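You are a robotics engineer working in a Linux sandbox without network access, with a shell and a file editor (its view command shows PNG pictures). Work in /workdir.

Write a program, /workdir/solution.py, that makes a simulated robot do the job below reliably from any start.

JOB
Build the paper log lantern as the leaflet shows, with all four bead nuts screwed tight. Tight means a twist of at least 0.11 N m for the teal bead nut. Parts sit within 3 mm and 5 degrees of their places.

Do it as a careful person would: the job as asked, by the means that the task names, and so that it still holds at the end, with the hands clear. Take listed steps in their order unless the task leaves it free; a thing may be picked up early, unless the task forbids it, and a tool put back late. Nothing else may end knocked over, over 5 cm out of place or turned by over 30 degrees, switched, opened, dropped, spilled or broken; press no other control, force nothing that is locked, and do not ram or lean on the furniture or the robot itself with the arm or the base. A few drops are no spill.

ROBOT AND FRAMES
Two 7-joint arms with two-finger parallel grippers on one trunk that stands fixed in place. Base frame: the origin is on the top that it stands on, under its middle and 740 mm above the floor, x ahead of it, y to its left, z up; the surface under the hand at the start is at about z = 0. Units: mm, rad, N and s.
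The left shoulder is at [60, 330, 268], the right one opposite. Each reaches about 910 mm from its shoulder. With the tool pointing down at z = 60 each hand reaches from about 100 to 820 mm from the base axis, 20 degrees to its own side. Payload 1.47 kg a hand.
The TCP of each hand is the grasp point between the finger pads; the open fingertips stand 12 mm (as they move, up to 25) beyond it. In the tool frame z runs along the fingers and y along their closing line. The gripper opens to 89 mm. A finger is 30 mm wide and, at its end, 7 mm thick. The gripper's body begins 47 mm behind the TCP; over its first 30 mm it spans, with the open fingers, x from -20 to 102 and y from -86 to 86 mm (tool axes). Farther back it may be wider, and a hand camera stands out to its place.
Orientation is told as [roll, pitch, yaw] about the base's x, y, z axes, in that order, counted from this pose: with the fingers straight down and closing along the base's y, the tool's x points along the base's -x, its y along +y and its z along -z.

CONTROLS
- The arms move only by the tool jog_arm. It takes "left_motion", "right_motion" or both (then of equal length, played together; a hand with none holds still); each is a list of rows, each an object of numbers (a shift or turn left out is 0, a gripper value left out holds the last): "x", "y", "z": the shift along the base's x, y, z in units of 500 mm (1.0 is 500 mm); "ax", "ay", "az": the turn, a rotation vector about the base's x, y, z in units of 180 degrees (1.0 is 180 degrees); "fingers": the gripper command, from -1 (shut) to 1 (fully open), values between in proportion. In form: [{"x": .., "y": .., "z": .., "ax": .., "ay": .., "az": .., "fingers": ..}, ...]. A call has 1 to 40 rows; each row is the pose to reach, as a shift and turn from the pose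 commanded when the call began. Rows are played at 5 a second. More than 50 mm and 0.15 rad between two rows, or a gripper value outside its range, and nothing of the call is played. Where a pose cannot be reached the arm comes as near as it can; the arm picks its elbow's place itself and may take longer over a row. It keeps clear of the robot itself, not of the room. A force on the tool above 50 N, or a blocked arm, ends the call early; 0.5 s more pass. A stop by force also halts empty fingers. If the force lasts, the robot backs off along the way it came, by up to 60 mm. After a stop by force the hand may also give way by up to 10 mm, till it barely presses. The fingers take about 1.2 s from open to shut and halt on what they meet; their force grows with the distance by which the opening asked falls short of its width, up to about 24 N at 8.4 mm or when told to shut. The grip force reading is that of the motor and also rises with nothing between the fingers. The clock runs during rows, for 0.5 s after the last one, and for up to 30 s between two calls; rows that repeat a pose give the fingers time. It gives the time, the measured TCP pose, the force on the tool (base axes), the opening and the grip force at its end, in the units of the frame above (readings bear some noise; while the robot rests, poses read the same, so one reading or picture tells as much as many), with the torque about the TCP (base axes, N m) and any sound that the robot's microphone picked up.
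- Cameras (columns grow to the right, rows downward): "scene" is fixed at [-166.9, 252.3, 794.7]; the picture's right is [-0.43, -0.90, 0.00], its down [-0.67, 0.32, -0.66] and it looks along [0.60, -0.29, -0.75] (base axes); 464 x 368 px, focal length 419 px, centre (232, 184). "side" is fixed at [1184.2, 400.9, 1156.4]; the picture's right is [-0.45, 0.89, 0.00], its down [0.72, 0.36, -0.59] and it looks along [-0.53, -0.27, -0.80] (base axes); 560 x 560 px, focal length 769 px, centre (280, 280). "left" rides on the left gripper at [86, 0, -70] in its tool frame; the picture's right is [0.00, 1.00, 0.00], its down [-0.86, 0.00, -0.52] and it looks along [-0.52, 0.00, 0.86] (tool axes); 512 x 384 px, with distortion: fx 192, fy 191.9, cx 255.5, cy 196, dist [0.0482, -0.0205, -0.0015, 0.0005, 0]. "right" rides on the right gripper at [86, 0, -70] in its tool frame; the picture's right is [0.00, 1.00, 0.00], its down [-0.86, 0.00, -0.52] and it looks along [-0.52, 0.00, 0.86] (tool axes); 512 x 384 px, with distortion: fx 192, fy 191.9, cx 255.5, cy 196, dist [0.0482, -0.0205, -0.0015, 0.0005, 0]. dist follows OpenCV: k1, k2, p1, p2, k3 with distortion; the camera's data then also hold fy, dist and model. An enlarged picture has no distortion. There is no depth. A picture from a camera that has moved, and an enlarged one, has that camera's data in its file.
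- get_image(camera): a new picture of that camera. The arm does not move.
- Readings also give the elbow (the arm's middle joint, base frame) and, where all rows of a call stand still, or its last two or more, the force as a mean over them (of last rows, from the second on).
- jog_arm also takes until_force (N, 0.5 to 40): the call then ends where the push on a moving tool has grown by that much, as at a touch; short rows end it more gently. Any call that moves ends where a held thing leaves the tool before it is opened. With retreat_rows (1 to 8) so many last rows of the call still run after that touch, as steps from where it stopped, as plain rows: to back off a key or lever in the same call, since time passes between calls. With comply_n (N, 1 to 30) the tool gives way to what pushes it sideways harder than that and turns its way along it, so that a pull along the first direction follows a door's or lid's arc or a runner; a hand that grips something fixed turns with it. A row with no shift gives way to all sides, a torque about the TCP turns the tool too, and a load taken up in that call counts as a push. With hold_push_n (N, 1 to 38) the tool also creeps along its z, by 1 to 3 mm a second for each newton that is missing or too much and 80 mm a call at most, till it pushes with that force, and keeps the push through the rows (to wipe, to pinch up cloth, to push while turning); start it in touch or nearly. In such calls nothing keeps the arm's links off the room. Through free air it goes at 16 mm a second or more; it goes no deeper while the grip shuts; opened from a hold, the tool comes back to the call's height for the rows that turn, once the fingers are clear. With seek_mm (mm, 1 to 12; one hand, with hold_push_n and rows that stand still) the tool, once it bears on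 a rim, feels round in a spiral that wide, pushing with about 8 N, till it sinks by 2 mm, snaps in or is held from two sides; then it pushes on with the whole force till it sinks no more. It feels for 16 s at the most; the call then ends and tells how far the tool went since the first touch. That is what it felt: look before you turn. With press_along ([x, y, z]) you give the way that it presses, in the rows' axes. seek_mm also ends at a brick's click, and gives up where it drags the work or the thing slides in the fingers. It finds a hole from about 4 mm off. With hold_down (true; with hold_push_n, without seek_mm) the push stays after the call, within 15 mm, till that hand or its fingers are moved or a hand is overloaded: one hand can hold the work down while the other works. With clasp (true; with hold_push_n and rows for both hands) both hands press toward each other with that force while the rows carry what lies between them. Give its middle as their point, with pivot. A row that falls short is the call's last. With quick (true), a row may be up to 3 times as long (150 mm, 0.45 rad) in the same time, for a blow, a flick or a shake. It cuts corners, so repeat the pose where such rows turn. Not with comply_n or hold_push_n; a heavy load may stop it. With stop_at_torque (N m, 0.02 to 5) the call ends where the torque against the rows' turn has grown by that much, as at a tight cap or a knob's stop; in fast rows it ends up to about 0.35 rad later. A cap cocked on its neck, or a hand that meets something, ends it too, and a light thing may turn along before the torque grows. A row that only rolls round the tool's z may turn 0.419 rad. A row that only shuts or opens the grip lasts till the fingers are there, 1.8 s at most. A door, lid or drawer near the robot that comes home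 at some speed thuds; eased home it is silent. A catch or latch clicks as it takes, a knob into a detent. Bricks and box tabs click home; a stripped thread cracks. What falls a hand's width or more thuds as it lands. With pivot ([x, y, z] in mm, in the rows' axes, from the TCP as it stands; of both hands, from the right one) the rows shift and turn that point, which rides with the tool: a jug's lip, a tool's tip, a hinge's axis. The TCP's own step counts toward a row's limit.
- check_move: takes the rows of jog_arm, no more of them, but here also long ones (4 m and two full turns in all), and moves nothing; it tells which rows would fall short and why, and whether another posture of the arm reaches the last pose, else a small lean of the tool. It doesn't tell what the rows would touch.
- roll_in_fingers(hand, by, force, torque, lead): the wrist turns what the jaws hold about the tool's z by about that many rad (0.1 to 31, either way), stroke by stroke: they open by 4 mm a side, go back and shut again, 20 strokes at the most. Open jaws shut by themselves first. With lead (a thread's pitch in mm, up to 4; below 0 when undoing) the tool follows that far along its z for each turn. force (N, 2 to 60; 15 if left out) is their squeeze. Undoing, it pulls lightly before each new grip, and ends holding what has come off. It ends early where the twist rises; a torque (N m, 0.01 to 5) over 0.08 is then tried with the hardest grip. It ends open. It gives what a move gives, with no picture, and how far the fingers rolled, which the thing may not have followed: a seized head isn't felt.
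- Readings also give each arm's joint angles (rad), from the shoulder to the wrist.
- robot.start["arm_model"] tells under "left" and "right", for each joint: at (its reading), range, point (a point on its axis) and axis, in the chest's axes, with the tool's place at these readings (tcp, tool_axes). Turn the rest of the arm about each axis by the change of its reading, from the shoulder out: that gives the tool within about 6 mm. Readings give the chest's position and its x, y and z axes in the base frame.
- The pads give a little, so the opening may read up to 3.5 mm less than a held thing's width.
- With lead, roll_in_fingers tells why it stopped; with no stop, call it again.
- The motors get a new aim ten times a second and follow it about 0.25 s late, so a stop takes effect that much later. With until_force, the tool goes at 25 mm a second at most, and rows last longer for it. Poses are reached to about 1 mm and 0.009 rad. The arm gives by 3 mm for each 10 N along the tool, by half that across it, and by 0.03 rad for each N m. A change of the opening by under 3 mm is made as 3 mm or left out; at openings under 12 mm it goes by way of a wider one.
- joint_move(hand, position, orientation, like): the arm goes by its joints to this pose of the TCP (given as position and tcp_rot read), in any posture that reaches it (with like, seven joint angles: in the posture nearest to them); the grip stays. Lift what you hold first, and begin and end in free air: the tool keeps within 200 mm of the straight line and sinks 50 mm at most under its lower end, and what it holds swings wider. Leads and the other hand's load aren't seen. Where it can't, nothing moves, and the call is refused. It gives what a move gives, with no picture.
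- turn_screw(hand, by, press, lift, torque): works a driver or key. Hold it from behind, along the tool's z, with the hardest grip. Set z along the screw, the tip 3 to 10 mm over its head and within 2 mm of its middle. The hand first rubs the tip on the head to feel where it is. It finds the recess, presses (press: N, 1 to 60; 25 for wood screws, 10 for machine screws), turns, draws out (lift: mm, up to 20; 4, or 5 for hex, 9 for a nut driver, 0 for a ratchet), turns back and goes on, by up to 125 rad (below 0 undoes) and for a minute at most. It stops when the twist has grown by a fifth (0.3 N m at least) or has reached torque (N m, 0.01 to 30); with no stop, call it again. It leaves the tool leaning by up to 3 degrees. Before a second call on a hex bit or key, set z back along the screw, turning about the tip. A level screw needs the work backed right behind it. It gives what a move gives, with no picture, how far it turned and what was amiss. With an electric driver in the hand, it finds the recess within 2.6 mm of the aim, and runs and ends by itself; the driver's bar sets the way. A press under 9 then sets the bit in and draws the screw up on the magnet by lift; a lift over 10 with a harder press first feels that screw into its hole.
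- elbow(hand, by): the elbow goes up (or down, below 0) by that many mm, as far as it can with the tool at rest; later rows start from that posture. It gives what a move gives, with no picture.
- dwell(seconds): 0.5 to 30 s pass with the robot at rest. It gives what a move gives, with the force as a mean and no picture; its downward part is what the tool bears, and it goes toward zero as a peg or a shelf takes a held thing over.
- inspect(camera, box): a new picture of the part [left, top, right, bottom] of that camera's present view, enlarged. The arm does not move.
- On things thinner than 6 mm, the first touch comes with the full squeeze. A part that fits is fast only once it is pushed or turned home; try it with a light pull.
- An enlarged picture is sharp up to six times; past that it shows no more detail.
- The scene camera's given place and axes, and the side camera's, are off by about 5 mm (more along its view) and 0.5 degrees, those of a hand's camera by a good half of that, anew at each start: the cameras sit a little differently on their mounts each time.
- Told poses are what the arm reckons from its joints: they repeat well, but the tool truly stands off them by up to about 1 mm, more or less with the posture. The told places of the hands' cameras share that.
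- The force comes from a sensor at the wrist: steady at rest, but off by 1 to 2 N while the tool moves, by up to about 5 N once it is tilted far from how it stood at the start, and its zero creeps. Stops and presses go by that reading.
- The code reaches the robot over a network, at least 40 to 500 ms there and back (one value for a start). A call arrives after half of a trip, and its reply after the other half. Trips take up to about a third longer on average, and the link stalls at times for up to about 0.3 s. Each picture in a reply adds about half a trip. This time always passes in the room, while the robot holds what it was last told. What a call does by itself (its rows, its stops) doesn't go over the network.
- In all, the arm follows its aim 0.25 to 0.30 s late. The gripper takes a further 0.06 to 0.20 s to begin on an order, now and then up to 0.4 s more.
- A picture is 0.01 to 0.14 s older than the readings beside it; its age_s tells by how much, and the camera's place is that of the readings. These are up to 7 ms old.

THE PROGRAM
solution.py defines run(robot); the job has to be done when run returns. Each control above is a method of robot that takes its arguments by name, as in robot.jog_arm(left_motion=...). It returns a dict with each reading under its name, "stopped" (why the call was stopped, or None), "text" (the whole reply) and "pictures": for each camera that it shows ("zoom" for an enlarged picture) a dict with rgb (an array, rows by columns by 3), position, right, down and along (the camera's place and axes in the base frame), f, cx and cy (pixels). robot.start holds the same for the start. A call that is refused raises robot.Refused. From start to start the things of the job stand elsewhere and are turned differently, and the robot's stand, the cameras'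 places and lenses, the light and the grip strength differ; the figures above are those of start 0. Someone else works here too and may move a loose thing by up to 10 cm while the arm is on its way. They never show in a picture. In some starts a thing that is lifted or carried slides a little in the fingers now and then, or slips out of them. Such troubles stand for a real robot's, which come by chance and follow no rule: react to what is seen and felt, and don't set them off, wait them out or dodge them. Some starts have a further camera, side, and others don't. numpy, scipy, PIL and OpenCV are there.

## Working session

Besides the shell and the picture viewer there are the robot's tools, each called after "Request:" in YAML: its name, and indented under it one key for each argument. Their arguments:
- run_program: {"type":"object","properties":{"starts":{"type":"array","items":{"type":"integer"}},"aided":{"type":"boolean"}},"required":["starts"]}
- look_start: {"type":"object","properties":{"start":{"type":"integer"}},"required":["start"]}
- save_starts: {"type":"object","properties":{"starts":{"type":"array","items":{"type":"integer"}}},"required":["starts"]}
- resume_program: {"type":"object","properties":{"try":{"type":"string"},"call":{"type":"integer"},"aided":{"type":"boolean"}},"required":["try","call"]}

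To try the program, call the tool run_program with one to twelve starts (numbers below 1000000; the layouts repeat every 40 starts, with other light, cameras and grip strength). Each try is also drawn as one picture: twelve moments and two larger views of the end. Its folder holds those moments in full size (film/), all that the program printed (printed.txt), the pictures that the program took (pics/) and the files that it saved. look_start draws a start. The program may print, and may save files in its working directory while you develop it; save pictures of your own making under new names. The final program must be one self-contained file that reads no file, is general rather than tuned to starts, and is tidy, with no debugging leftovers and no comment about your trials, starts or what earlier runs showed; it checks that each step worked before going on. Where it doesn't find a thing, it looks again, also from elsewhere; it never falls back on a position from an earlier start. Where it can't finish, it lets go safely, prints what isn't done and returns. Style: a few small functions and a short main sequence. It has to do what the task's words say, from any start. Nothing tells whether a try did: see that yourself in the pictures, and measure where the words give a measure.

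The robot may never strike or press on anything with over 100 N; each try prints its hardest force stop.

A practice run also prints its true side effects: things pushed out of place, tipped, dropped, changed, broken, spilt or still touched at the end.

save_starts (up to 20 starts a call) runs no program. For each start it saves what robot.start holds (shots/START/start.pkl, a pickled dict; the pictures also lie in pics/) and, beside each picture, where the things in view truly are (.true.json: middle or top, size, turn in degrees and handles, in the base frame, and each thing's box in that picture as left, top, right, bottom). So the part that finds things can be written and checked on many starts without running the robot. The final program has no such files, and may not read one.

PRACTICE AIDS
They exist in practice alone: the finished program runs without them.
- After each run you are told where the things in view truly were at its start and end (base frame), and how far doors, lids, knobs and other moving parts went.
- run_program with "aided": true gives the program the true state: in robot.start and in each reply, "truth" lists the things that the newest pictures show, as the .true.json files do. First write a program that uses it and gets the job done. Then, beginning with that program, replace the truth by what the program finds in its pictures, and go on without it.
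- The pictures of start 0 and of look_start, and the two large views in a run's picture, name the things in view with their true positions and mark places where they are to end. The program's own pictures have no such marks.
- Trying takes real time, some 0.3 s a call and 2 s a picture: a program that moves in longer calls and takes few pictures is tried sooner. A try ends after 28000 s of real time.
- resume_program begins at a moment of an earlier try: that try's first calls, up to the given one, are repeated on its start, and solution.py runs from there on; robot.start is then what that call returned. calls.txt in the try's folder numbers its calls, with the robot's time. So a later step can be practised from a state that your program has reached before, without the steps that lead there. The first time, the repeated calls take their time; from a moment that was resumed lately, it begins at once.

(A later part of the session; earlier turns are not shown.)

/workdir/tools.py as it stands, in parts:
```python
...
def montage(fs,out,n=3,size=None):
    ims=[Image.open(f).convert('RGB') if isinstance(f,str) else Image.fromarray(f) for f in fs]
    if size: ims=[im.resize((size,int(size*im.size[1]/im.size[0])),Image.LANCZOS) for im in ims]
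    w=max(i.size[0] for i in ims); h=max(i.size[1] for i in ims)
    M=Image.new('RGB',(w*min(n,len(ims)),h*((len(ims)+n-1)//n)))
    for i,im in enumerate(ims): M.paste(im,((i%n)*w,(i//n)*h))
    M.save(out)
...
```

```bash
cd /workdir && cat > /tmp/chk.py <<'E'
import numpy as np
R={
224:((495,120,-24),[(495,120),(495,120),(494,120)],[(513,164,22),(514,163,54),(476,78,22),(476,78,54),(452,139,38),(538,102,38),(452,138,70),(537,101,70)],[(519,58),(471,182),(433,96),(557,144)]),
225:((441,25,170),[(442,25),(442,25)],[(434,-21,22),(450,71,22),(395,33,38),(488,18,70),(433,-21,54),(449,71,54),(396,34,70),(487,17,38)],[(403,80),(480,-29),(387,-13),(495,64)]),
226:((262,668,73),[(263,668),(262,668),(263,668)],[(307,654,54),(307,654,22),(275,713,38),(249,623,70),(217,682,22),(217,682,54),(276,712,70),(249,623,38)],[(321,699),(204,636),(294,609),(231,726)]),
227:((435,21,168),[(435,22),(435,21),(436,22)],[(426,-24,54),(425,-24,22),(480,12,38),(389,31,70),(444,68,22),(444,67,54),(389,30,38),(481,12,70)],[(471,-34),(398,77),(379,-15),(490,58)]),
228:((448,44,158),[(448,44),(448,44),(449,45)],[(430,1,22),(465,88,22),(491,27,70),(492,26,38),(430,1,54),(466,87,54),(405,62,70),(405,62,38)],[(509,70),(473,-17),(386,18),(422,105)]),
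229:((506,140,-100),[(505,140),(506,140),(505,141)],[(551,133,54),(460,149,22),(497,95,70),(513,187,70),(552,132,22),(459,148,54),(498,94,38),(513,187,38)],[(451,102),(560,179),(467,194),(544,86)]),
230:((467,14,172),[(467,14),(467,14),(467,13)],[(460,-32,54),(474,61,22),(513,8,70),(420,20,38),(460,-32,22),(474,61,54),(421,21,70),(513,8,38)],[(427,67),(414,-26),(520,54),(507,-39)]),
231:((181,-28,160),[(182,-28),(181,-28),(181,-28)],[(166,-72,54),(166,-72,22),(225,-44,38),(225,-44,70),(197,16,22),(197,16,54),(137,-12,70),(137,-11,38)],[(121,-56),(242,0),(153,32),(209,-88)]),
232:((513,166,141),[(514,165),(514,165),(513,165)],[(543,202,54),(544,202,22),(477,196,70),(477,195,38),(484,129,54),(484,129,22),(550,137,38),(549,136,70)],[(447,159),(520,100),(507,232),(580,172)]),
233:((462,527,-29),[(462,527),(463,526),(461,527)],[(485,568,22),(440,486,54),(503,504,38),(421,549,38),(484,568,54),(439,485,22),(502,504,70),(421,549,70)],[(480,463),(526,545),(398,508),(444,590)]),
234:((471,14,174),[(472,14),(472,14),(471,13)],[(466,-34,22),(466,-34,54),(517,9,38),(518,9,70),(475,60,54),(476,60,22),(425,18,38),(424,18,70)],[(429,65),(513,-38),(420,-28),(523,56)]),
235:((453,37,170),[(453,37),(453,37),(453,38)],[(461,84,22),(445,-9,54),(499,30,38),(406,46,38),(445,-8,22),(461,83,54),(499,30,70),(407,46,70)],[(491,-17),(507,76),(415,92),(399,-1)]),
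}
for k,(b,mid,logs,nuts) in R.items():
    a=np.radians(b[2]); M=np.array([[np.cos(a),np.sin(a)],[-np.sin(a),np.cos(a)]])
    L=lambda p:M@(np.array(p[:2])-b[:2])
    e1=max(np.linalg.norm(L(p)) for p in mid)
    e2=max(np.linalg.norm(abs(L(p))-((0,47) if p[2] in(22,54) else (47,0))) for p in logs)
    e3=max(np.linalg.norm(abs(L(p))-47) for p in nuts)
    print(k,'%.1f %.1f %.1f'%(e1,e2,e3))
E
python3 /tmp/chk.py
python3 -c "
from tools import *
import glob
fs=[]
z=sorted(glob.glob('runs/048_start225/pics/*_zoom.png')); fs+=z[9:24:2]
for k in range(224,236):
    fs.append(sorted(glob.glob(f'runs/048_start{k}/film/*.png'))[-1])
montage(fs,'/tmp/last048.png',5,320)
"
```

```text
224 1.0 1.5 0.2
225 1.0 1.5 1.0
226 1.0 1.0 1.1
227 1.4 1.3 1.1
228 1.4 0.8 1.0
229 1.4 1.7 1.0
230 1.0 0.8 0.1
231 1.0 1.1 0.8
232 1.4 1.5 1.3
233 1.4 1.1 0.9
234 1.0 1.3 0.7
235 1.0 1.3 1.0
```

View /tmp/last048.png

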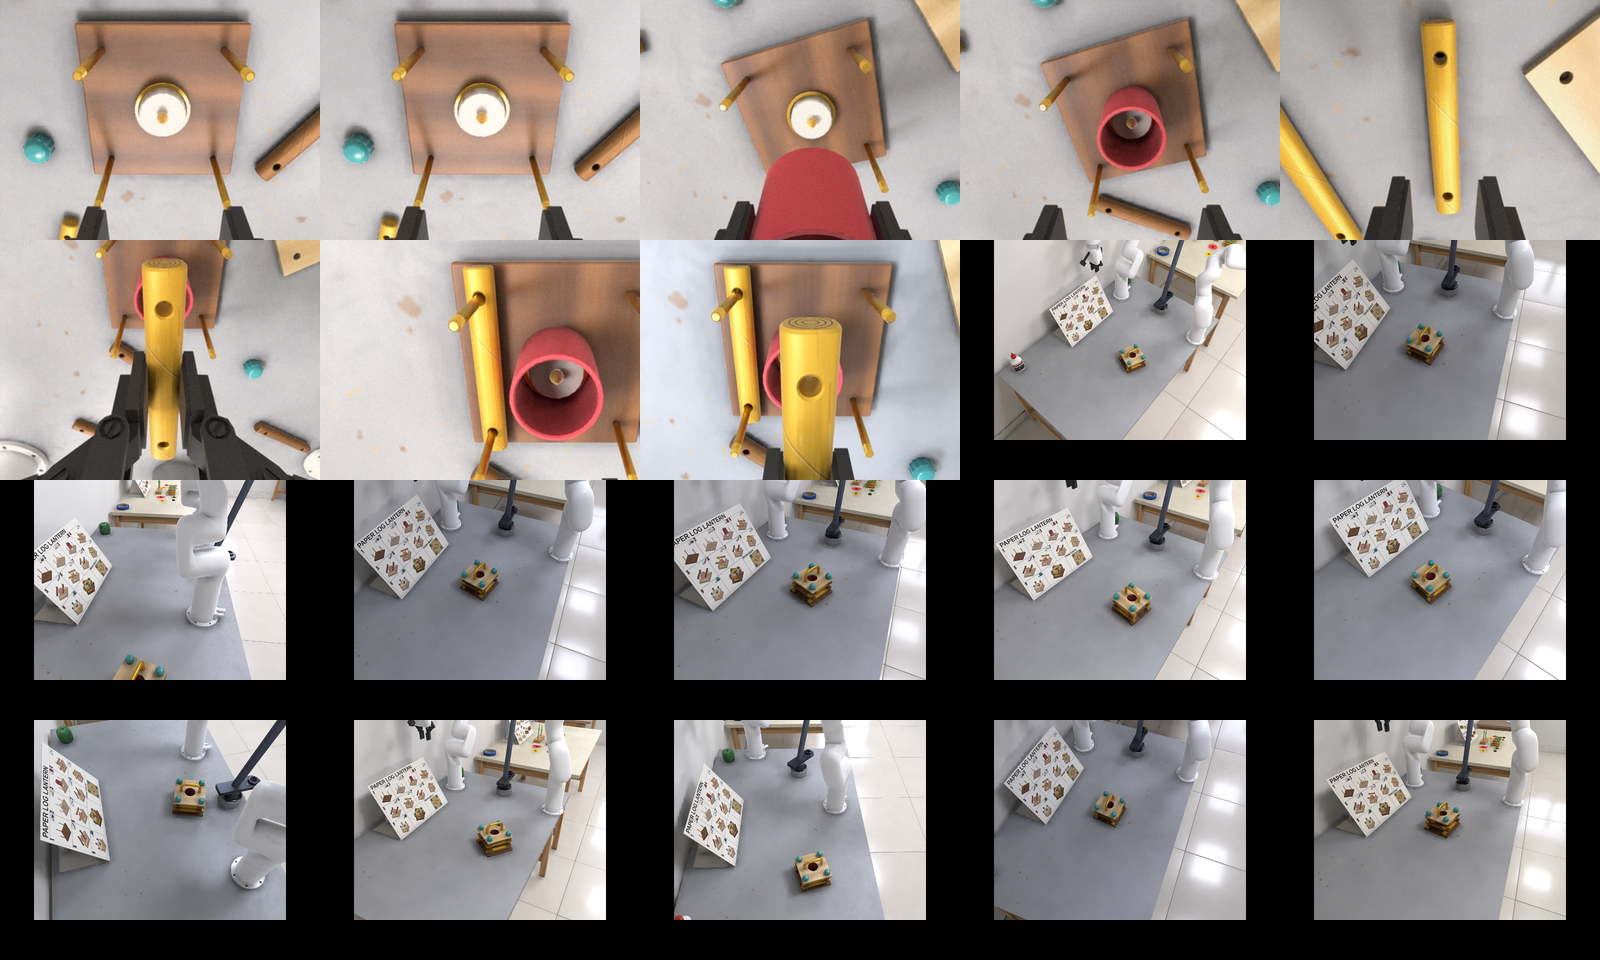

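Request:
run_program:
  starts: [236,237,238,239,240,241,242,243,244,245,246,247]

```text
start 236: the program ran to its end; ended at 1173 s after 693 calls; force stops 0; side effects: none; picture: runs/049_start236/film.png
truly, at the start (base frame, mm): lantern base middle [458.0, 124.0, 48.0], turned 23.0 degrees; battery tea light middle [595.0, -136.0, 18.0], turned 129.0 degrees; red card shade middle [379.0, -182.0, 30.0], turned -61.0 degrees; gold paper log middle [574.0, 70.0, 8.0], turned -91.0 degrees; gold paper log middle [663.0, -31.0, 8.0], turned 142.0 degrees; brown paper log middle [288.0, 118.0, 8.0], turned -107.0 degrees; brown paper log middle [107.0, -190.0, 8.0], turned -73.0 degrees; gold paper log middle [806.0, 5.0, 8.0], turned -82.0 degrees; gold paper log middle [659.0, 218.0, 8.0], turned -15.0 degrees; brown paper log middle [272.0, -64.0, 8.0], turned 7.0 degrees; brown paper log middle [213.0, 191.0, 8.0], turned 90.0 degrees; lantern top frame middle [458.0, -52.0, 30.0], turned -172.0 degrees; teal bead nut middle [706.0, -115.0, 11.0], turned -132.0 degrees; teal bead nut middle [670.0, -197.0, 11.0], turned 0.0 degrees; teal bead nut middle [537.0, -158.0, 11.0], turned 98.0 degrees; teal bead nut middle [208.0, 88.0, 11.0], turned -4.0 degrees
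truly, at the end (base frame, mm): lantern base middle [451.0, 121.0, 48.0], turned 13.0 degrees; battery tea light middle [451.0, 120.0, 32.0], turned 157.0 degrees; red card shade middle [451.0, 121.0, 44.0], turned -34.0 degrees; gold paper log middle [463.0, 75.0, 22.0], turned 13.0 degrees; gold paper log middle [441.0, 166.0, 22.0], turned -167.0 degrees; brown paper log middle [405.0, 110.0, 38.0], turned -77.0 degrees; brown paper log middle [497.0, 132.0, 70.0], turned 103.0 degrees; gold paper log middle [462.0, 75.0, 54.0], turned -167.0 degrees; gold paper log middle [441.0, 166.0, 54.0], turned 13.0 degrees; brown paper log middle [406.0, 111.0, 70.0], turned 103.0 degrees; brown paper log middle [498.0, 131.0, 38.0], turned 103.0 degrees; lantern top frame middle [452.0, 121.0, 108.0], turned -167.0 degrees; teal bead nut middle [508.0, 86.0, 95.0], turned -137.0 degrees; teal bead nut middle [416.0, 64.0, 95.0], turned 63.0 degrees; teal bead nut middle [486.0, 177.0, 95.0], turned 121.0 degrees; teal bead nut middle [395.0, 156.0, 95.0], turned -55.0 degrees
the lantern is built

start 237: the program ran to its end; ended at 1586 s after 836 calls; force stops 0; side effects: none; picture: runs/049_start237/film.png
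truly, at the start (base frame, mm): lantern base middle [284.0, 254.0, 48.0], turned 3.0 degrees; battery tea light middle [341.0, 526.0, 18.0], turned 125.0 degrees; red card shade middle [214.0, -49.0, 30.0], turned -162.0 degrees; gold paper log middle [489.0, 464.0, 8.0], turned -133.0 degrees; gold paper log middle [143.0, 595.0, 8.0], turned 75.0 degrees; brown paper log middle [429.0, 53.0, 8.0], turned 8.0 degrees; brown paper log middle [242.0, 91.0, 8.0], turned 0.0 degrees; gold paper log middle [193.0, 431.0, 8.0], turned 148.0 degrees; gold paper log middle [404.0, 606.0, 8.0], turned -153.0 degrees; brown paper log middle [240.0, 51.0, 8.0], turned 0.0 degrees; brown paper log middle [355.0, -47.0, 8.0], turned 178.0 degrees; lantern top frame middle [454.0, 164.0, 30.0], turned -87.0 degrees; teal bead nut middle [232.0, 546.0, 11.0], turned -157.0 degrees; teal bead nut middle [360.0, 373.0, 11.0], turned 120.0 degrees; teal bead nut middle [463.0, -42.0, 11.0], turned 163.0 degrees; teal bead nut middle [376.0, -126.0, 11.0], turned 0.0 degrees
truly, at the end (base frame, mm): lantern base middle [332.0, -285.0, 48.0], turned -128.0 degrees; battery tea light middle [332.0, -285.0, 32.0], turned 11.0 degrees; red card shade middle [332.0, -285.0, 44.0], turned -171.0 degrees; gold paper log middle [369.0, -314.0, 22.0], turned 52.0 degrees; gold paper log middle [369.0, -313.0, 54.0], turned -128.0 degrees; brown paper log middle [303.0, -321.0, 38.0], turned -38.0 degrees; brown paper log middle [303.0, -322.0, 70.0], turned -39.0 degrees; gold paper log middle [295.0, -256.0, 54.0], turned 52.0 degrees; gold paper log middle [296.0, -255.0, 22.0], turned 52.0 degrees; brown paper log middle [362.0, -248.0, 70.0], turned -39.0 degrees; brown paper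 log middle [361.0, -248.0, 38.0], turned 142.0 degrees; lantern top frame middle [333.0, -285.0, 108.0], turned -128.0 degrees; teal bead nut middle [266.0, -292.0, 95.0], turned 44.0 degrees; teal bead nut middle [398.0, -277.0, 95.0], turned 64.0 degrees; teal bead nut middle [340.0, -351.0, 95.0], turned 129.0 degrees; teal bead nut middle [324.0, -219.0, 95.0], turned -38.0 degrees
the lantern is built

start 238: the program ran to its end; ended at 1455 s after 862 calls; force stops 0; side effects: none; picture: runs/049_start238/film.png
truly, at the start (base frame, mm): lantern base middle [298.0, -267.0, 48.0], turned -45.0 degrees; battery tea light middle [125.0, 102.0, 18.0], turned 41.0 degrees; red card shade middle [487.0, -229.0, 30.0], turned 41.0 degrees; gold paper log middle [170.0, -190.0, 8.0], turned -131.0 degrees; gold paper log middle [318.0, -80.0, 8.0], turned 45.0 degrees; brown paper log middle [231.0, -478.0, 8.0], turned -69.0 degrees; brown paper log middle [622.0, -295.0, 8.0], turned -166.0 degrees; gold paper log middle [188.0, -48.0, 8.0], turned 35.0 degrees; gold paper log middle [310.0, 40.0, 8.0], turned 117.0 degrees; brown paper log middle [541.0, -388.0, 8.0], turned -31.0 degrees; brown paper log middle [414.0, -425.0, 8.0], turned -77.0 degrees; lantern top frame middle [410.0, -131.0, 30.0], turned -38.0 degrees; teal bead nut middle [281.0, -61.0, 11.0], turned -37.0 degrees; teal bead nut middle [186.0, 41.0, 11.0], turned -20.0 degrees; teal bead nut middle [568.0, -567.0, 11.0], turned -41.0 degrees; teal bead nut middle [448.0, -570.0, 11.0], turned 110.0 degrees
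truly, at the end (base frame, mm): lantern base middle [401.0, -719.0, 48.0], turned -125.0 degrees; battery tea light middle [401.0, -720.0, 32.0], turned -64.0 degrees; red card shade middle [401.0, -719.0, 44.0], turned -24.0 degrees; gold paper log middle [440.0, -746.0, 54.0], turned 55.0 degrees; gold paper log middle [363.0, -692.0, 54.0], turned -124.0 degrees; brown paper log middle [427.0, -680.0, 70.0], turned -35.0 degrees; brown paper log middle [427.0, -681.0, 38.0], turned 145.0 degrees; gold paper log middle [439.0, -745.0, 22.0], turned -125.0 degrees; gold paper log middle [362.0, -692.0, 22.0], turned 55.0 degrees; brown paper log middle [374.0, -758.0, 70.0], turned -34.0 degrees; brown paper log middle [374.0, -758.0, 38.0], turned -34.0 degrees; lantern top frame middle [400.0, -719.0, 108.0], turned -125.0 degrees; teal bead nut middle [335.0, -731.0, 95.0], turned -176.0 degrees; teal bead nut middle [466.0, -707.0, 95.0], turned -137.0 degrees; teal bead nut middle [413.0, -785.0, 95.0], turned -54.0 degrees; teal bead nut middle [389.0, -654.0, 95.0], turned 125.0 degrees
trouble: the arm did not get to its place (stopped (right hand): the held thing left the tool; the commanded pose is now the measured one)
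trouble: the bead nut lies otherwise than it seemed
trouble: the bead nut lies otherwise than it seemed
trouble: the arm did not get to its place (stopped (right hand): the held thing left the tool; the commanded pose is now the measured one)
the lantern is built

start 239: the program ran to its end; ended at 1516 s after 776 calls; force stops 0; side effects: none; picture: runs/049_start239/film.png
truly, at the start (base frame, mm): lantern base middle [436.0, 52.0, 48.0], turned 157.0 degrees; battery tea light middle [726.0, -159.0, 18.0], turned 73.0 degrees; red card shade middle [645.0, -108.0, 30.0], turned -97.0 degrees; gold paper log middle [579.0, 24.0, 8.0], turned 106.0 degrees; gold paper log middle [808.0, -192.0, 8.0], turned -85.0 degrees; brown paper log middle [304.0, -117.0, 8.0], turned -58.0 degrees; brown paper log middle [231.0, 123.0, 8.0], turned 93.0 degrees; gold paper log middle [650.0, 12.0, 8.0], turned -87.0 degrees; gold paper log middle [707.0, 82.0, 8.0], turned -93.0 degrees; brown paper log middle [118.0, 118.0, 8.0], turned -116.0 degrees; brown paper log middle [268.0, 81.0, 8.0], turned -90.0 degrees; lantern top frame middle [449.0, -149.0, 30.0], turned -169.0 degrees; teal bead nut middle [776.0, 103.0, 11.0], turned 93.0 degrees; teal bead nut middle [721.0, -90.0, 11.0], turned -12.0 degrees; teal bead nut middle [146.0, -9.0, 11.0], turned 134.0 degrees; teal bead nut middle [231.0, -206.0, 11.0], turned 88.0 degrees
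truly, at the end (base frame, mm): lantern base middle [427.0, 49.0, 48.0], turned 143.0 degrees; battery tea light middle [428.0, 49.0, 32.0], turned 111.0 degrees; red card shade middle [427.0, 49.0, 44.0], turned -86.0 degrees; gold paper log middle [399.0, 12.0, 22.0], turned 143.0 degrees; gold paper log middle [456.0, 86.0, 54.0], turned -37.0 degrees; brown paper log middle [465.0, 20.0, 38.0], turned -127.0 degrees; brown paper log middle [390.0, 77.0, 70.0], turned 53.0 degrees; gold paper log middle [399.0, 11.0, 54.0], turned 143.0 degrees; gold paper log middle [456.0, 86.0, 22.0], turned -37.0 degrees; brown paper log middle [391.0, 77.0, 38.0], turned -127.0 degrees; brown paper log middle [464.0, 20.0, 70.0], turned -127.0 degrees; lantern top frame middle [427.0, 48.0, 108.0], turned 143.0 degrees; teal bead nut middle [437.0, -17.0, 95.0], turned 83.0 degrees; teal bead nut middle [418.0, 115.0, 95.0], turned 50.0 degrees; teal bead nut middle [493.0, 58.0, 95.0], turned 146.0 degrees; teal bead nut middle [362.0, 40.0, 95.0], turned 95.0 degrees
trouble: the gold log has shifted in the fingers
trouble: the arm did not get to its place (stopped (right hand): the held thing left the tool; the commanded pose is now the measured one)
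trouble: the hand did not get to its place (stopped in row 11 (right hand): the force on the tool changed by as much as was asked; the commanded pose now lies on the row's line, as far along as the tool got)
the lantern is built

start 240: the program ran to its end; ended at 1161 s after 697 calls; force stops 0; side effects: none; picture: runs/049_start240/film.png
truly, at the start (base frame, mm): lantern base middle [436.0, 95.0, 48.0], turned -93.0 degrees; battery tea light middle [690.0, -94.0, 18.0], turned -56.0 degrees; red card shade middle [376.0, -111.0, 30.0], turned -133.0 degrees; gold paper log middle [564.0, 28.0, 8.0], turned -86.0 degrees; gold paper log middle [629.0, 29.0, 8.0], turned -91.0 degrees; brown paper log middle [330.0, 27.0, 8.0], turned -89.0 degrees; brown paper log middle [262.0, 27.0, 8.0], turned -63.0 degrees; gold paper log middle [685.0, 80.0, 8.0], turned -91.0 degrees; gold paper log middle [800.0, 130.0, 8.0], turned 32.0 degrees; brown paper log middle [286.0, -117.0, 8.0], turned -117.0 degrees; brown paper log middle [142.0, -10.0, 8.0], turned 153.0 degrees; lantern top frame middle [510.0, -139.0, 30.0], turned -76.0 degrees; teal bead nut middle [631.0, -76.0, 11.0], turned -13.0 degrees; teal bead nut middle [638.0, 140.0, 11.0], turned 149.0 degrees; teal bead nut middle [376.0, 204.0, 11.0], turned 128.0 degrees; teal bead nut middle [98.0, -123.0, 11.0], turned 178.0 degrees
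truly, at the end (base frame, mm): lantern base middle [431.0, 112.0, 48.0], turned -110.0 degrees; battery tea light middle [432.0, 112.0, 32.0], turned -32.0 degrees; red card shade middle [431.0, 112.0, 44.0], turned -138.0 degrees; gold paper log middle [475.0, 95.0, 22.0], turned -110.0 degrees; gold paper log middle [387.0, 129.0, 22.0], turned -110.0 degrees; brown paper log middle [447.0, 156.0, 38.0], turned -20.0 degrees; brown paper log middle [414.0, 68.0, 38.0], turned -20.0 degrees; gold paper log middle [387.0, 128.0, 54.0], turned -111.0 degrees; gold paper log middle [474.0, 96.0, 54.0], turned 70.0 degrees; brown paper log middle [414.0, 69.0, 70.0], turned -20.0 degrees; brown paper log middle [447.0, 156.0, 70.0], turned 160.0 degrees; lantern top frame middle [431.0, 113.0, 108.0], turned -111.0 degrees; teal bead nut middle [371.0, 84.0, 95.0], turned 50.0 degrees; teal bead nut middle [403.0, 173.0, 95.0], turned -148.0 degrees; teal bead nut middle [491.0, 140.0, 95.0], turned 118.0 degrees; teal bead nut middle [459.0, 52.0, 95.0], turned 178.0 degrees
the lantern is built

start 241: the program ran to its end; ended at 1451 s after 866 calls; force stops 0; side effects: none; picture: runs/049_start241/film.png
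truly, at the start (base frame, mm): lantern base middle [252.0, 265.0, 48.0], turned 79.0 degrees; battery tea light middle [348.0, 429.0, 18.0], turned -81.0 degrees; red card shade middle [230.0, 122.0, 30.0], turned 86.0 degrees; gold paper log middle [277.0, 372.0, 8.0], turned -4.0 degrees; gold paper log middle [234.0, 413.0, 8.0], turned 0.0 degrees; brown paper log middle [282.0, -45.0, 8.0], turned -73.0 degrees; brown paper log middle [327.0, 59.0, 8.0], turned 8.0 degrees; gold paper log middle [180.0, 491.0, 8.0], turned -22.0 degrees; gold paper log middle [237.0, 621.0, 8.0], turned -162.0 degrees; brown paper log middle [458.0, -98.0, 8.0], turned -136.0 degrees; brown paper log middle [73.0, 91.0, 8.0], turned -82.0 degrees; lantern top frame middle [415.0, 239.0, 30.0], turned -86.0 degrees; teal bead nut middle [489.0, 529.0, 11.0], turned 42.0 degrees; teal bead nut middle [449.0, 382.0, 11.0], turned -34.0 degrees; teal bead nut middle [354.0, -49.0, 11.0], turned 179.0 degrees; teal bead nut middle [426.0, 46.0, 11.0], turned -102.0 degrees
truly, at the end (base frame, mm): lantern base middle [407.0, 644.0, 48.0], turned 139.0 degrees; battery tea light middle [408.0, 644.0, 32.0], turned -77.0 degrees; red card shade middle [407.0, 645.0, 44.0], turned 165.0 degrees; gold paper log middle [377.0, 609.0, 54.0], turned -41.0 degrees; gold paper log middle [437.0, 680.0, 54.0], turned -41.0 degrees; brown paper log middle [371.0, 675.0, 38.0], turned 50.0 degrees; brown paper log middle [442.0, 614.0, 70.0], turned -130.0 degrees; gold paper log middle [438.0, 680.0, 22.0], turned -41.0 degrees; gold paper log middle [376.0, 609.0, 22.0], turned 140.0 degrees; brown paper log middle [443.0, 613.0, 38.0], turned 49.0 degrees; brown paper log middle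 [371.0, 675.0, 70.0], turned 49.0 degrees; lantern top frame middle [407.0, 644.0, 108.0], turned -41.0 degrees; teal bead nut middle [402.0, 711.0, 95.0], turned 117.0 degrees; teal bead nut middle [473.0, 650.0, 95.0], turned -6.0 degrees; teal bead nut middle [341.0, 639.0, 95.0], turned -116.0 degrees; teal bead nut middle [412.0, 578.0, 95.0], turned -70.0 degrees
trouble: the hand did not get to its place (stopped in row 8 (left hand): the held thing left the tool; the commanded pose is now the measured one)
trouble: the arm did not get to its place (stopped (right hand): the held thing left the tool; the commanded pose is now the measured one)
the lantern is built

start 242: the program ran to its end; ended at 1309 s after 798 calls; force stops 0; side effects: none; picture: runs/049_start242/film.png
truly, at the start (base frame, mm): lantern base middle [291.0, -268.0, 48.0], turned 39.0 degrees; battery tea light middle [30.0, -188.0, 18.0], turned -151.0 degrees; red card shade middle [583.0, -528.0, 30.0], turned -116.0 degrees; gold paper log middle [242.0, -77.0, 8.0], turned 44.0 degrees; gold paper log middle [158.0, -371.0, 8.0], turned -127.0 degrees; brown paper log middle [383.0, -383.0, 8.0], turned 68.0 degrees; brown paper log middle [353.0, -536.0, 8.0], turned 37.0 degrees; gold paper log middle [276.0, 53.0, 8.0], turned -123.0 degrees; gold paper log middle [125.0, -228.0, 8.0], turned 76.0 degrees; brown paper log middle [628.0, -396.0, 8.0], turned -139.0 degrees; brown paper log middle [488.0, -407.0, 8.0], turned 60.0 degrees; lantern top frame middle [441.0, -147.0, 30.0], turned -40.0 degrees; teal bead nut middle [178.0, -53.0, 11.0], turned -34.0 degrees; teal bead nut middle [308.0, -8.0, 11.0], turned 128.0 degrees; teal bead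 nut middle [588.0, -369.0, 11.0], turned 69.0 degrees; teal bead nut middle [481.0, -574.0, 11.0], turned 136.0 degrees
truly, at the end (base frame, mm): lantern base middle [449.0, -730.0, 48.0], turned -35.0 degrees; battery tea light middle [449.0, -730.0, 32.0], turned -155.0 degrees; red card shade middle [449.0, -730.0, 44.0], turned -150.0 degrees; gold paper log middle [423.0, -769.0, 22.0], turned -35.0 degrees; gold paper log middle [422.0, -768.0, 54.0], turned -35.0 degrees; brown paper log middle [487.0, -757.0, 70.0], turned 56.0 degrees; brown paper log middle [488.0, -757.0, 38.0], turned 56.0 degrees; gold paper log middle [476.0, -692.0, 22.0], turned 145.0 degrees; gold paper log middle [476.0, -691.0, 54.0], turned 145.0 degrees; brown paper log middle [411.0, -703.0, 70.0], turned -125.0 degrees; brown paper log middle [410.0, -703.0, 38.0], turned 55.0 degrees; lantern top frame middle [449.0, -730.0, 108.0], turned 145.0 degrees; teal bead nut middle [461.0, -796.0, 95.0], turned 166.0 degrees; teal bead nut middle [437.0, -665.0, 95.0], turned 9.0 degrees; teal bead nut middle [514.0, -718.0, 95.0], turned 46.0 degrees; teal bead nut middle [383.0, -742.0, 95.0], turned 88.0 degrees
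trouble: the fingers did not shut on the brown log
the lantern is built

start 243: the program ran to its end; ended at 1255 s after 708 calls; force stops 0; side effects: none; picture: runs/049_start243/film.png
truly, at the start (base frame, mm): lantern base middle [450.0, 28.0, 48.0], turned 180.0 degrees; battery tea light middle [325.0, 8.0, 18.0], turned 31.0 degrees; red card shade middle [223.0, -78.0, 30.0], turned 164.0 degrees; gold paper log middle [605.0, 40.0, 8.0], turned 130.0 degrees; gold paper log middle [711.0, 216.0, 8.0], turned -179.0 degrees; brown paper log middle [509.0, 174.0, 8.0], turned -22.0 degrees; brown paper log middle [257.0, 174.0, 8.0], turned -55.0 degrees; gold paper log middle [636.0, -112.0, 8.0], turned 149.0 degrees; gold paper log middle [770.0, 74.0, 8.0], turned 34.0 degrees; brown paper log middle [194.0, -187.0, 8.0], turned 166.0 degrees; brown paper log middle [148.0, 127.0, 8.0], turned 68.0 degrees; lantern top frame middle [449.0, -142.0, 30.0], turned -179.0 degrees; teal bead nut middle [703.0, -196.0, 11.0], turned -173.0 degrees; teal bead nut middle [683.0, 16.0, 11.0], turned 179.0 degrees; teal bead nut middle [134.0, -66.0, 11.0], turned 17.0 degrees; teal bead nut middle [298.0, -64.0, 11.0], turned 167.0 degrees
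truly, at the end (base frame, mm): lantern base middle [444.0, 30.0, 48.0], turned 172.0 degrees; red card shade middle [444.0, 30.0, 44.0], turned -159.0 degrees; gold paper log middle [438.0, -16.0, 22.0], turned 172.0 degrees; gold paper log middle [450.0, 77.0, 22.0], turned 173.0 degrees; brown paper log middle [491.0, 23.0, 38.0], turned -98.0 degrees; brown paper log middle [491.0, 24.0, 70.0], turned -98.0 degrees; gold paper log middle [450.0, 77.0, 54.0], turned 172.0 degrees; gold paper log middle [438.0, -16.0, 54.0], turned 172.0 degrees; brown paper log middle [397.0, 36.0, 38.0], turned -98.0 degrees; brown paper log middle [397.0, 36.0, 70.0], turned 82.0 degrees; lantern top frame middle [444.0, 30.0, 108.0], turned 173.0 degrees; teal bead nut middle [497.0, 70.0, 95.0], turned -71.0 degrees; teal bead nut middle [484.0, -23.0, 95.0], turned 149.0 degrees; teal bead nut middle [404.0, 83.0, 95.0], turned 110.0 degrees; teal bead nut middle [391.0, -10.0, 95.0], turned 117.0 degrees; leaflet middle [424.0, -341.0, 133.0], turned -178.0 degrees
trouble: the hand did not get to its place (stopped in row 5 (right hand): the held thing left the tool; the commanded pose is now the measured one)
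the lantern is built

start 244: the program ran to its end; ended at 1508 s after 747 calls; force stops 0; side effects: none; picture: runs/049_start244/film.png
truly, at the start (base frame, mm): lantern base middle [439.0, 31.0, 48.0], turned -178.0 degrees; battery tea light middle [845.0, -92.0, 18.0], turned -49.0 degrees; red card shade middle [302.0, -91.0, 30.0], turned -82.0 degrees; gold paper log middle [747.0, 155.0, 8.0], turned 146.0 degrees; gold paper log middle [671.0, -116.0, 8.0], turned 178.0 degrees; brown paper log middle [110.0, -127.0, 8.0], turned -34.0 degrees; brown paper log middle [292.0, 138.0, 8.0], turned -125.0 degrees; gold paper log middle [520.0, 208.0, 8.0], turned -60.0 degrees; gold paper log middle [762.0, -17.0, 8.0], turned -180.0 degrees; brown paper log middle [266.0, -1.0, 8.0], turned -29.0 degrees; brown paper log middle [287.0, -159.0, 8.0], turned 175.0 degrees; lantern top frame middle [478.0, -126.0, 30.0], turned -179.0 degrees; teal bead nut middle [549.0, 41.0, 11.0], turned 154.0 degrees; teal bead nut middle [649.0, -34.0, 11.0], turned -148.0 degrees; teal bead nut middle [168.0, -14.0, 11.0], turned -33.0 degrees; teal bead nut middle [179.0, 117.0, 11.0], turned 174.0 degrees
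truly, at the end (base frame, mm): lantern base middle [439.0, 36.0, 48.0], turned 178.0 degrees; red card shade middle [439.0, 36.0, 44.0], turned -39.0 degrees; gold paper log middle [440.0, 83.0, 54.0], turned 177.0 degrees; gold paper log middle [436.0, -11.0, 22.0], turned 178.0 degrees; brown paper log middle [486.0, 35.0, 70.0], turned 88.0 degrees; brown paper log middle [392.0, 38.0, 38.0], turned -92.0 degrees; gold paper log middle [440.0, 83.0, 22.0], turned -3.0 degrees; gold paper log middle [436.0, -10.0, 54.0], turned 178.0 degrees; brown paper log middle [486.0, 34.0, 38.0], turned -92.0 degrees; brown paper log middle [392.0, 38.0, 70.0], turned -92.0 degrees; lantern top frame middle [439.0, 37.0, 108.0], turned 178.0 degrees; teal bead nut middle [390.0, -9.0, 95.0], turned 129.0 degrees; teal bead nut middle [393.0, 85.0, 95.0], turned 174.0 degrees; teal bead nut middle [487.0, 82.0, 95.0], turned 119.0 degrees; teal bead nut middle [484.0, -12.0, 95.0], turned 171.0 degrees; leaflet middle [436.0, -326.0, 133.0], turned -176.0 degrees
trouble: the fingers did not shut on the brown log
trouble: the brown log is out of this hand's reach
the lantern is built

start 245: the program ran to its end; ended at 1327 s after 694 calls; force stops 0; side effects: none; picture: runs/049_start245/film.png
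truly, at the start (base frame, mm): lantern base middle [303.0, 203.0, 48.0], turned 59.0 degrees; battery tea light middle [549.0, 267.0, 18.0], turned -68.0 degrees; red card shade middle [277.0, -61.0, 30.0], turned 40.0 degrees; gold paper log middle [364.0, 339.0, 8.0], turned -35.0 degrees; gold paper log middle [610.0, 413.0, 8.0], turned -45.0 degrees; brown paper log middle [254.0, 46.0, 8.0], turned -41.0 degrees; brown paper log middle [62.0, 208.0, 8.0], turned 27.0 degrees; gold paper log middle [647.0, 245.0, 8.0], turned 47.0 degrees; gold paper log middle [445.0, 328.0, 8.0], turned 136.0 degrees; brown paper log middle [111.0, 110.0, 8.0], turned 13.0 degrees; brown paper log middle [156.0, -42.0, 8.0], turned -55.0 degrees; lantern top frame middle [414.0, 81.0, 30.0], turned -135.0 degrees; teal bead nut middle [476.0, 235.0, 11.0], turned 163.0 degrees; teal bead nut middle [488.0, 398.0, 11.0], turned -135.0 degrees; teal bead nut middle [230.0, -10.0, 11.0], turned -24.0 degrees; teal bead nut middle [60.0, -64.0, 11.0], turned 53.0 degrees
truly, at the end (base frame, mm): lantern base middle [303.0, 208.0, 48.0], turned 58.0 degrees; battery tea light middle [304.0, 208.0, 32.0], turned -85.0 degrees; red card shade middle [304.0, 207.0, 44.0], turned 67.0 degrees; gold paper log middle [343.0, 183.0, 54.0], turned -122.0 degrees; gold paper log middle [343.0, 182.0, 22.0], turned -122.0 degrees; brown paper log middle [329.0, 247.0, 38.0], turned -32.0 degrees; brown paper log middle [327.0, 248.0, 70.0], turned -32.0 degrees; gold paper log middle [264.0, 233.0, 22.0], turned 58.0 degrees; gold paper log middle [263.0, 233.0, 54.0], turned 58.0 degrees; brown paper log middle [278.0, 168.0, 70.0], turned -32.0 degrees; brown paper log middle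 [278.0, 168.0, 38.0], turned -32.0 degrees; lantern top frame middle [303.0, 208.0, 108.0], turned -122.0 degrees; teal bead nut middle [318.0, 143.0, 95.0], turned -117.0 degrees; teal bead nut middle [238.0, 193.0, 95.0], turned -180.0 degrees; teal bead nut middle [288.0, 273.0, 95.0], turned 23.0 degrees; teal bead nut middle [368.0, 223.0, 95.0], turned 112.0 degrees
the lantern is built

start 246: the program ran to its end; ended at 1451 s after 739 calls; force stops 0; side effects: none; picture: runs/049_start246/film.png
truly, at the start (base frame, mm): lantern base middle [477.0, 58.0, 48.0], turned -22.0 degrees; battery tea light middle [759.0, -22.0, 18.0], turned -134.0 degrees; red card shade middle [160.0, -265.0, 30.0], turned 165.0 degrees; gold paper log middle [268.0, -127.0, 8.0], turned 18.0 degrees; gold paper log middle [626.0, 11.0, 8.0], turned 96.0 degrees; brown paper log middle [299.0, 164.0, 8.0], turned 43.0 degrees; brown paper log middle [287.0, 73.0, 8.0], turned 14.0 degrees; gold paper log middle [615.0, -178.0, 8.0], turned -15.0 degrees; gold paper log middle [678.0, 145.0, 8.0], turned -153.0 degrees; brown paper log middle [274.0, -41.0, 8.0], turned 31.0 degrees; brown paper log middle [123.0, 134.0, 8.0], turned -94.0 degrees; lantern top frame middle [455.0, -161.0, 30.0], turned -6.0 degrees; teal bead nut middle [686.0, -45.0, 11.0], turned 179.0 degrees; teal bead nut middle [592.0, -94.0, 11.0], turned -93.0 degrees; teal bead nut middle [309.0, -205.0, 11.0], turned -30.0 degrees; teal bead nut middle [258.0, -238.0, 11.0], turned 131.0 degrees
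truly, at the end (base frame, mm): lantern base middle [476.0, 72.0, 48.0], turned -34.0 degrees; red card shade middle [476.0, 72.0, 44.0], turned -170.0 degrees; gold paper log middle [502.0, 110.0, 54.0], turned -35.0 degrees; gold paper log middle [450.0, 34.0, 22.0], turned -34.0 degrees; brown paper log middle [514.0, 45.0, 70.0], turned 55.0 degrees; brown paper log middle [437.0, 98.0, 38.0], turned 55.0 degrees; gold paper log middle [449.0, 34.0, 54.0], turned -35.0 degrees; gold paper log middle [502.0, 111.0, 22.0], turned 145.0 degrees; brown paper log middle [514.0, 45.0, 38.0], turned 56.0 degrees; brown paper log middle [437.0, 98.0, 70.0], turned -125.0 degrees; lantern top frame middle [476.0, 71.0, 108.0], turned -35.0 degrees; teal bead nut middle [541.0, 84.0, 95.0], turned 166.0 degrees; teal bead nut middle [410.0, 60.0, 95.0], turned 20.0 degrees; teal bead nut middle [464.0, 137.0, 95.0], turned 10.0 degrees; teal bead nut middle [488.0, 7.0, 95.0], turned -146.0 degrees; leaflet middle [529.0, -348.0, 133.0], turned -180.0 degrees
trouble: the arm did not get to its place (stopped (left hand): the held thing left the tool; the commanded pose is now the measured one)
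trouble: the bead nut is not in the fingers
the lantern is built

start 247: the program ran to its end; ended at 1590 s after 808 calls; force stops 0; side effects: none; picture: runs/049_start247/film.png
truly, at the start (base frame, mm): lantern base middle [235.0, 388.0, 48.0], turned -18.0 degrees; battery tea light middle [471.0, 236.0, 18.0], turned -39.0 degrees; red card shade middle [266.0, -48.0, 30.0], turned 151.0 degrees; gold paper log middle [650.0, 299.0, 8.0], turned 58.0 degrees; gold paper log middle [467.0, 370.0, 8.0], turned 116.0 degrees; brown paper log middle [224.0, 182.0, 8.0], turned -41.0 degrees; brown paper log middle [266.0, 63.0, 8.0], turned -135.0 degrees; gold paper log middle [481.0, 578.0, 8.0], turned 96.0 degrees; gold paper log middle [360.0, 512.0, 8.0], turned -50.0 degrees; brown paper log middle [192.0, 140.0, 8.0], turned -40.0 degrees; brown paper log middle [72.0, 182.0, 8.0], turned 40.0 degrees; lantern top frame middle [414.0, 152.0, 30.0], turned -135.0 degrees; teal bead nut middle [359.0, 256.0, 11.0], turned -49.0 degrees; teal bead nut middle [520.0, 418.0, 11.0], turned 48.0 degrees; teal bead nut middle [339.0, 48.0, 11.0], turned 99.0 degrees; teal bead nut middle [103.0, -3.0, 11.0], turned -164.0 degrees
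truly, at the end (base frame, mm): lantern base middle [626.0, 523.0, 48.0], turned -42.0 degrees; battery tea light middle [626.0, 522.0, 32.0], turned -20.0 degrees; red card shade middle [626.0, 523.0, 44.0], turned -147.0 degrees; gold paper log middle [594.0, 488.0, 22.0], turned 138.0 degrees; gold paper log middle [657.0, 557.0, 22.0], turned 138.0 degrees; brown paper log middle [660.0, 492.0, 70.0], turned 48.0 degrees; brown paper log middle [661.0, 492.0, 38.0], turned -132.0 degrees; gold paper log middle [594.0, 488.0, 54.0], turned 138.0 degrees; gold paper log middle [657.0, 557.0, 54.0], turned -42.0 degrees; brown paper log middle [591.0, 554.0, 38.0], turned 48.0 degrees; brown paper log middle [591.0, 554.0, 70.0], turned 48.0 degrees; lantern top frame middle [625.0, 523.0, 108.0], turned -42.0 degrees; teal bead nut middle [629.0, 457.0, 95.0], turned -64.0 degrees; teal bead nut middle [692.0, 527.0, 95.0], turned 10.0 degrees; teal bead nut middle [559.0, 520.0, 95.0], turned 77.0 degrees; teal bead nut middle [622.0, 590.0, 95.0], turned -49.0 degrees
trouble: the hand did not get to its place (stopped in row 10 (left hand): the held thing left the tool; the commanded pose is now the measured one)
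the lantern is built
```

```bash
cd /workdir && md5sum solution.py final_B.py && sed -n 1455,1500p solution.py && sed -n 1600,1661p solution.py
```

```text
72542e94630ac211bdb0505fb053ed01  solution.py
72542e94630ac211bdb0505fb053ed01  final_B.py
def let_go(arm, kind, height=HOVER):
    """Open the fingers a little and lift them off the part."""
    arm.fingers(GRIPS[kind][0] + 8)
    arm.held = None
    arm.jog(shifted(arm.aim, z=height - arm.aim[2, 3]), 10.0)


def tighten(arm, idle):
    """Turn a seated nut on in short steps till it has twice borne a twist well over the one asked for.
    The hand bears down more and more, so that the lantern does not turn along."""
    twists = [0.0, 0.0]
    while len(twists) < 10 and np.mean(sorted(twists)[-2:]) < 0.175:
        arm.play(np.array([0, 0, -0.5]), arm.aim[:3, 2] * 0.12, 2)
        twists.append(arm.reading("moment")[2] - idle)
    return np.mean(sorted(twists)[-2:]) > 0.14


def screw(bench, arm, step, nut):
    """Run a nut down its rod, stroke by stroke, and tighten it. The fingertips stay well over the frame."""
    stroke = plan_stroke(bench, arm, step)
    if len(stroke) < 5:
        raise Trouble("there is no room to turn the bead nut")
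    first, last = stroke[[0, -1], 6] * arm.chain.signs[6]
    axis = np.r_[nut[:2, 3], step.T[2, 3] + 5 + tip_depth(GRIPS["nut"][0])]
    arm.roll(1.0)
    let_go(arm, "nut", arm.aim[2, 3] + 8)
    arm.aim, seated = arm.tool, False
    for _ in range(int(60 / (last - first)) + 3):
        arm.move(flat(*axis, yaw_of(arm.aim @ DOWN)) @ DOWN, 10.0)
        arm.roll(first - arm.spin)
        idle = arm.reading("moment")[2]
        arm.fingers(0)
        if not grips(arm, "nut"):
            break
        arm.jog(shifted(arm.aim, z=-2.5 if seated else -1))
        if seated and tighten(arm, idle):
            return
        if not seated:
            arm.roll(last - arm.spin, stop_at_torque=0.08)
        seated = not seated and bool(arm.readings["stopped"])
        arm.fingers(GRIPS["nut"][0] + 8)
    raise Trouble("the bead nut does not come tight")


def sighting(bench, arm, step, least_share, rises=(0,)):
    """Where the hand's camera shows the part of a step in its place, or so much higher; None if it does not."""


def prepare(bench):
    """Find the parts, calibrate the hands' cameras and, if the base has no room round it, carry it off by a rod."""
    base = loose_base(bench)
    for arm in bench.arms:
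        if arm.mount is UNKNOWN:
            calibrate(bench, arm, base)
    arms = sorted(bench.arms, key=lambda arm: distances(base.T[:3, 3], arm))
    carriers = [arm for arm in arms if bench.plan_grip(arm, base, TILTS)]
    if distances(base.T[:3, 3], arms[0]) < CRAMPED and carriers:
        pick(bench, carriers[0], base, TILTS)
        set_down(bench, carriers[0], arms)
    bench.base = loose_base(bench)
    forget(bench)


def recover(bench):
    """Lift the hands, find the base again if it has moved, and put down what the hands still hold."""
    for arm in bench.arms:
        if arm.held and not grips(arm, arm.held.kind):
            arm.held = None
        if not arm.held and arm.reading("finger_force") > 4:
            arm.fingers(arm.opening + 8)
        if arm.aim[2, 3] < 170:
            arm.jog(backed(arm.aim, HOVER - arm.aim[2, 3]), 10.0)
    if bench.base and not bench.base.trust:
        find_base(bench)
    for arm in bench.arms:
        if arm.held:
            set_down(bench, arm, [arm, bench.other(arm)])


def withdraw(bench):
    for arm in bench.arms:
        bench.rest(arm)


def attempt(bench, task, *arguments, after_trouble=False):
    """Try a task till it works, 15 times at most, with less and less room to spare. Tells whether it did."""
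    for count in range(15):
        bench.shyness = 20 - 7 * (count // 5)
        for arm in bench.arms if count % 5 == 0 else ():
            arm.shunned.clear()
        try:
            if after_trouble:
                recover(bench)
            task(bench, *arguments)
            return True
        except Trouble as trouble:
            print("trouble:", trouble)
            after_trouble = True
    return False


def run(robot):
    bench = Bench(robot)
    ready = attempt(bench, find_room) and attempt(bench, prepare)
    done = ready and all(attempt(bench, add_part, step) for step in STEPS)
    attempt(bench, withdraw, after_trouble=not done)
    left = [NAMES[step.kind] for step in STEPS[len(bench.built):]]
    print("the lantern is built" if done else "not done: " + ", ".join(left))
```

```bash
cd /workdir && cat > /tmp/chk2.py <<'E'
import numpy as np
R={
236:((451,121,13),[(451,120),(451,121),(452,121)],[(463,75,22),(441,166,22),(405,110,38),(497,132,70),(462,75,54),(441,166,54),(406,111,70),(498,131,38)],[(508,86),(416,64),(486,177),(395,156)]),
237:((332,-285,-128),[(332,-285),(333,-285)],[(369,-314,22),(369,-313,54),(303,-321,38),(303,-322,70),(295,-256,54),(296,-255,22),(362,-248,70),(361,-248,38)],[(266,-292),(398,-277),(340,-351),(324,-219)]),
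238:((401,-719,-125),[(401,-720),(400,-719)],[(440,-746,54),(363,-692,54),(427,-680,70),(427,-681,38),(439,-745,22),(362,-692,22),(374,-758,70),(374,-758,38)],[(335,-731),(466,-707),(413,-785),(389,-654)]),
239:((427,49,143),[(428,49),(427,48)],[(399,12,22),(456,86,54),(465,20,38),(390,77,70),(399,11,54),(456,86,22),(391,77,38),(464,20,70)],[(437,-17),(418,115),(493,58),(362,40)]),
240:((431,112,-110),[(432,112),(431,113)],[(475,95,22),(387,129,22),(447,156,38),(414,68,38),(387,128,54),(474,96,54),(414,69,70),(447,156,70)],[(371,84),(403,173),(491,140),(459,52)]),
241:((407,644,139),[(408,644),(407,645)],[(377,609,54),(437,680,54),(371,675,38),(442,614,70),(438,680,22),(376,609,22),(443,613,38),(371,675,70)],[(402,711),(473,650),(341,639),(412,578)]),
242:((449,-730,-35),[(449,-730)],[(423,-769,22),(422,-768,54),(487,-757,70),(488,-757,38),(476,-692,22),(476,-691,54),(411,-703,70),(410,-703,38)],[(461,-796),(437,-665),(514,-718),(383,-742)]),
243:((444,30,172),[(444,30)],[(438,-16,22),(450,77,22),(491,23,38),(491,24,70),(450,77,54),(438,-16,54),(397,36,38),(397,36,70)],[(497,70),(484,-23),(404,83),(391,-10)]),
244:((439,36,178),[(439,36),(439,37)],[(440,83,54),(436,-11,22),(486,35,70),(392,38,38),(440,83,22),(436,-10,54),(486,34,38),(392,38,70)],[(390,-9),(393,85),(487,82),(484,-12)]),
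245:((303,208,58),[(304,208),(304,207)],[(343,183,54),(343,182,22),(329,247,38),(327,248,70),(264,233,22),(263,233,54),(278,168,70),(278,168,38)],[(318,143),(238,193),(288,273),(368,223)]),
246:((476,72,-34),[(476,72),(476,71)],[(502,110,54),(450,34,22),(514,45,70),(437,98,38),(449,34,54),(502,111,22),(514,45,38),(437,98,70)],[(541,84),(410,60),(464,137),(488,7)]),
247:((626,523,-42),[(626,522),(625,523)],[(594,488,22),(657,557,22),(660,492,70),(661,492,38),(594,488,54),(657,557,54),(591,554,38),(591,554,70)],[(629,457),(692,527),(559,520),(622,590)]),
}
for k,(b,mid,logs,nuts) in R.items():
    a=np.radians(b[2]); M=np.array([[np.cos(a),np.sin(a)],[-np.sin(a),np.cos(a)]])
    L=lambda p:M@(np.array(p[:2])-b[:2])
    e1=max(np.linalg.norm(L(p)) for p in mid)
    e2=max(np.linalg.norm(abs(L(p))-((0,47) if p[2] in(22,54) else (47,0))) for p in logs)
    e3=max(np.linalg.norm(abs(L(p))-47) for p in nuts)
    print(k,'%.1f %.1f %.1f'%(e1,e2,e3))
E
python3 /tmp/chk2.py
echo; echo "left the tool:"; grep -c "left the tool" runs/04[789]_start*/printed.txt | grep -v ":0"
echo "tries with missed grips:"; grep -l "did not shut\|not in the fingers" runs/04[789]_start*/printed.txt | wc -l
cat runs/04[789]_start*/printed.txt | sed 's/row [0-9]*/row N/; s/(left hand)\|(right hand)//' | cut -c1-130 | sort | uniq -c | sort -rn
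python3 -c "
from tools import *
import glob
fs=[]
for k in (243,244,246):
    z=sorted(glob.glob(f'runs/049_start{k}/pics/*_zoom.png')); fs+=z[10:22:2]
for k in range(236,248):
    fs.append(sorted(glob.glob(f'runs/049_start{k}/film/*.png'))[-1])
montage(fs,'/tmp/last049.png',6,280)
"
```

```text
236 1.0 1.4 0.7
237 1.0 1.5 1.1
238 1.0 1.1 0.7
239 1.0 1.6 0.9
240 1.0 1.5 0.8
241 1.0 1.0 1.4
242 0.0 1.1 0.7
243 0.0 0.8 0.1
244 1.0 1.7 0.9
245 1.4 1.4 0.2
246 1.0 1.2 1.0
247 1.0 1.0 0.8

left the tool:
runs/047_start212/printed.txt:1
runs/047_start218/printed.txt:2
runs/048_start225/printed.txt:1
runs/048_start227/printed.txt:1
runs/048_start228/printed.txt:1
runs/048_start231/printed.txt:3
runs/049_start238/printed.txt:2
runs/049_start239/printed.txt:1
runs/049_start241/printed.txt:2
runs/049_start243/printed.txt:1
runs/049_start246/printed.txt:1
runs/049_start247/printed.txt:1
tries with missed grips:
11
     36 the lantern is built
      9 trouble: the hand did not get to its place (stopped in row N : the held thing left the tool; the commanded pose is now the measure
      8 trouble: the arm did not get to its place (stopped : the held thing left the tool; the commanded pose is now the measured one)
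      6 trouble: the bead nut lies otherwise than it seemed
      4 trouble: the fingers did not shut on the gold log
      3 trouble: the base is not where it was seen
      2 trouble: the hand did not get to its place (stopped in row N : the force on the tool changed by as much as was asked; the commande
      2 trouble: the fingers did not shut on the tea light
      2 trouble: the fingers did not shut on the shade
      2 trouble: the fingers did not shut on the brown log
      2 trouble: the brown log is out of this hand's reach
      2 trouble: joint_move was refused: it found no way there; nothing moved
      1 trouble: the tea light is out of this hand's reach
      1 trouble: the tea light is not where it was seen
      1 trouble: the shade is not where it was seen
      1 trouble: the gold log is out of this hand's reach
      1 trouble: the gold log has shifted in the fingers
      1 trouble: the brown log is gone from its place
      1 trouble: the brown log does not go in
      1 trouble: the bead nut is not in the fingers
```

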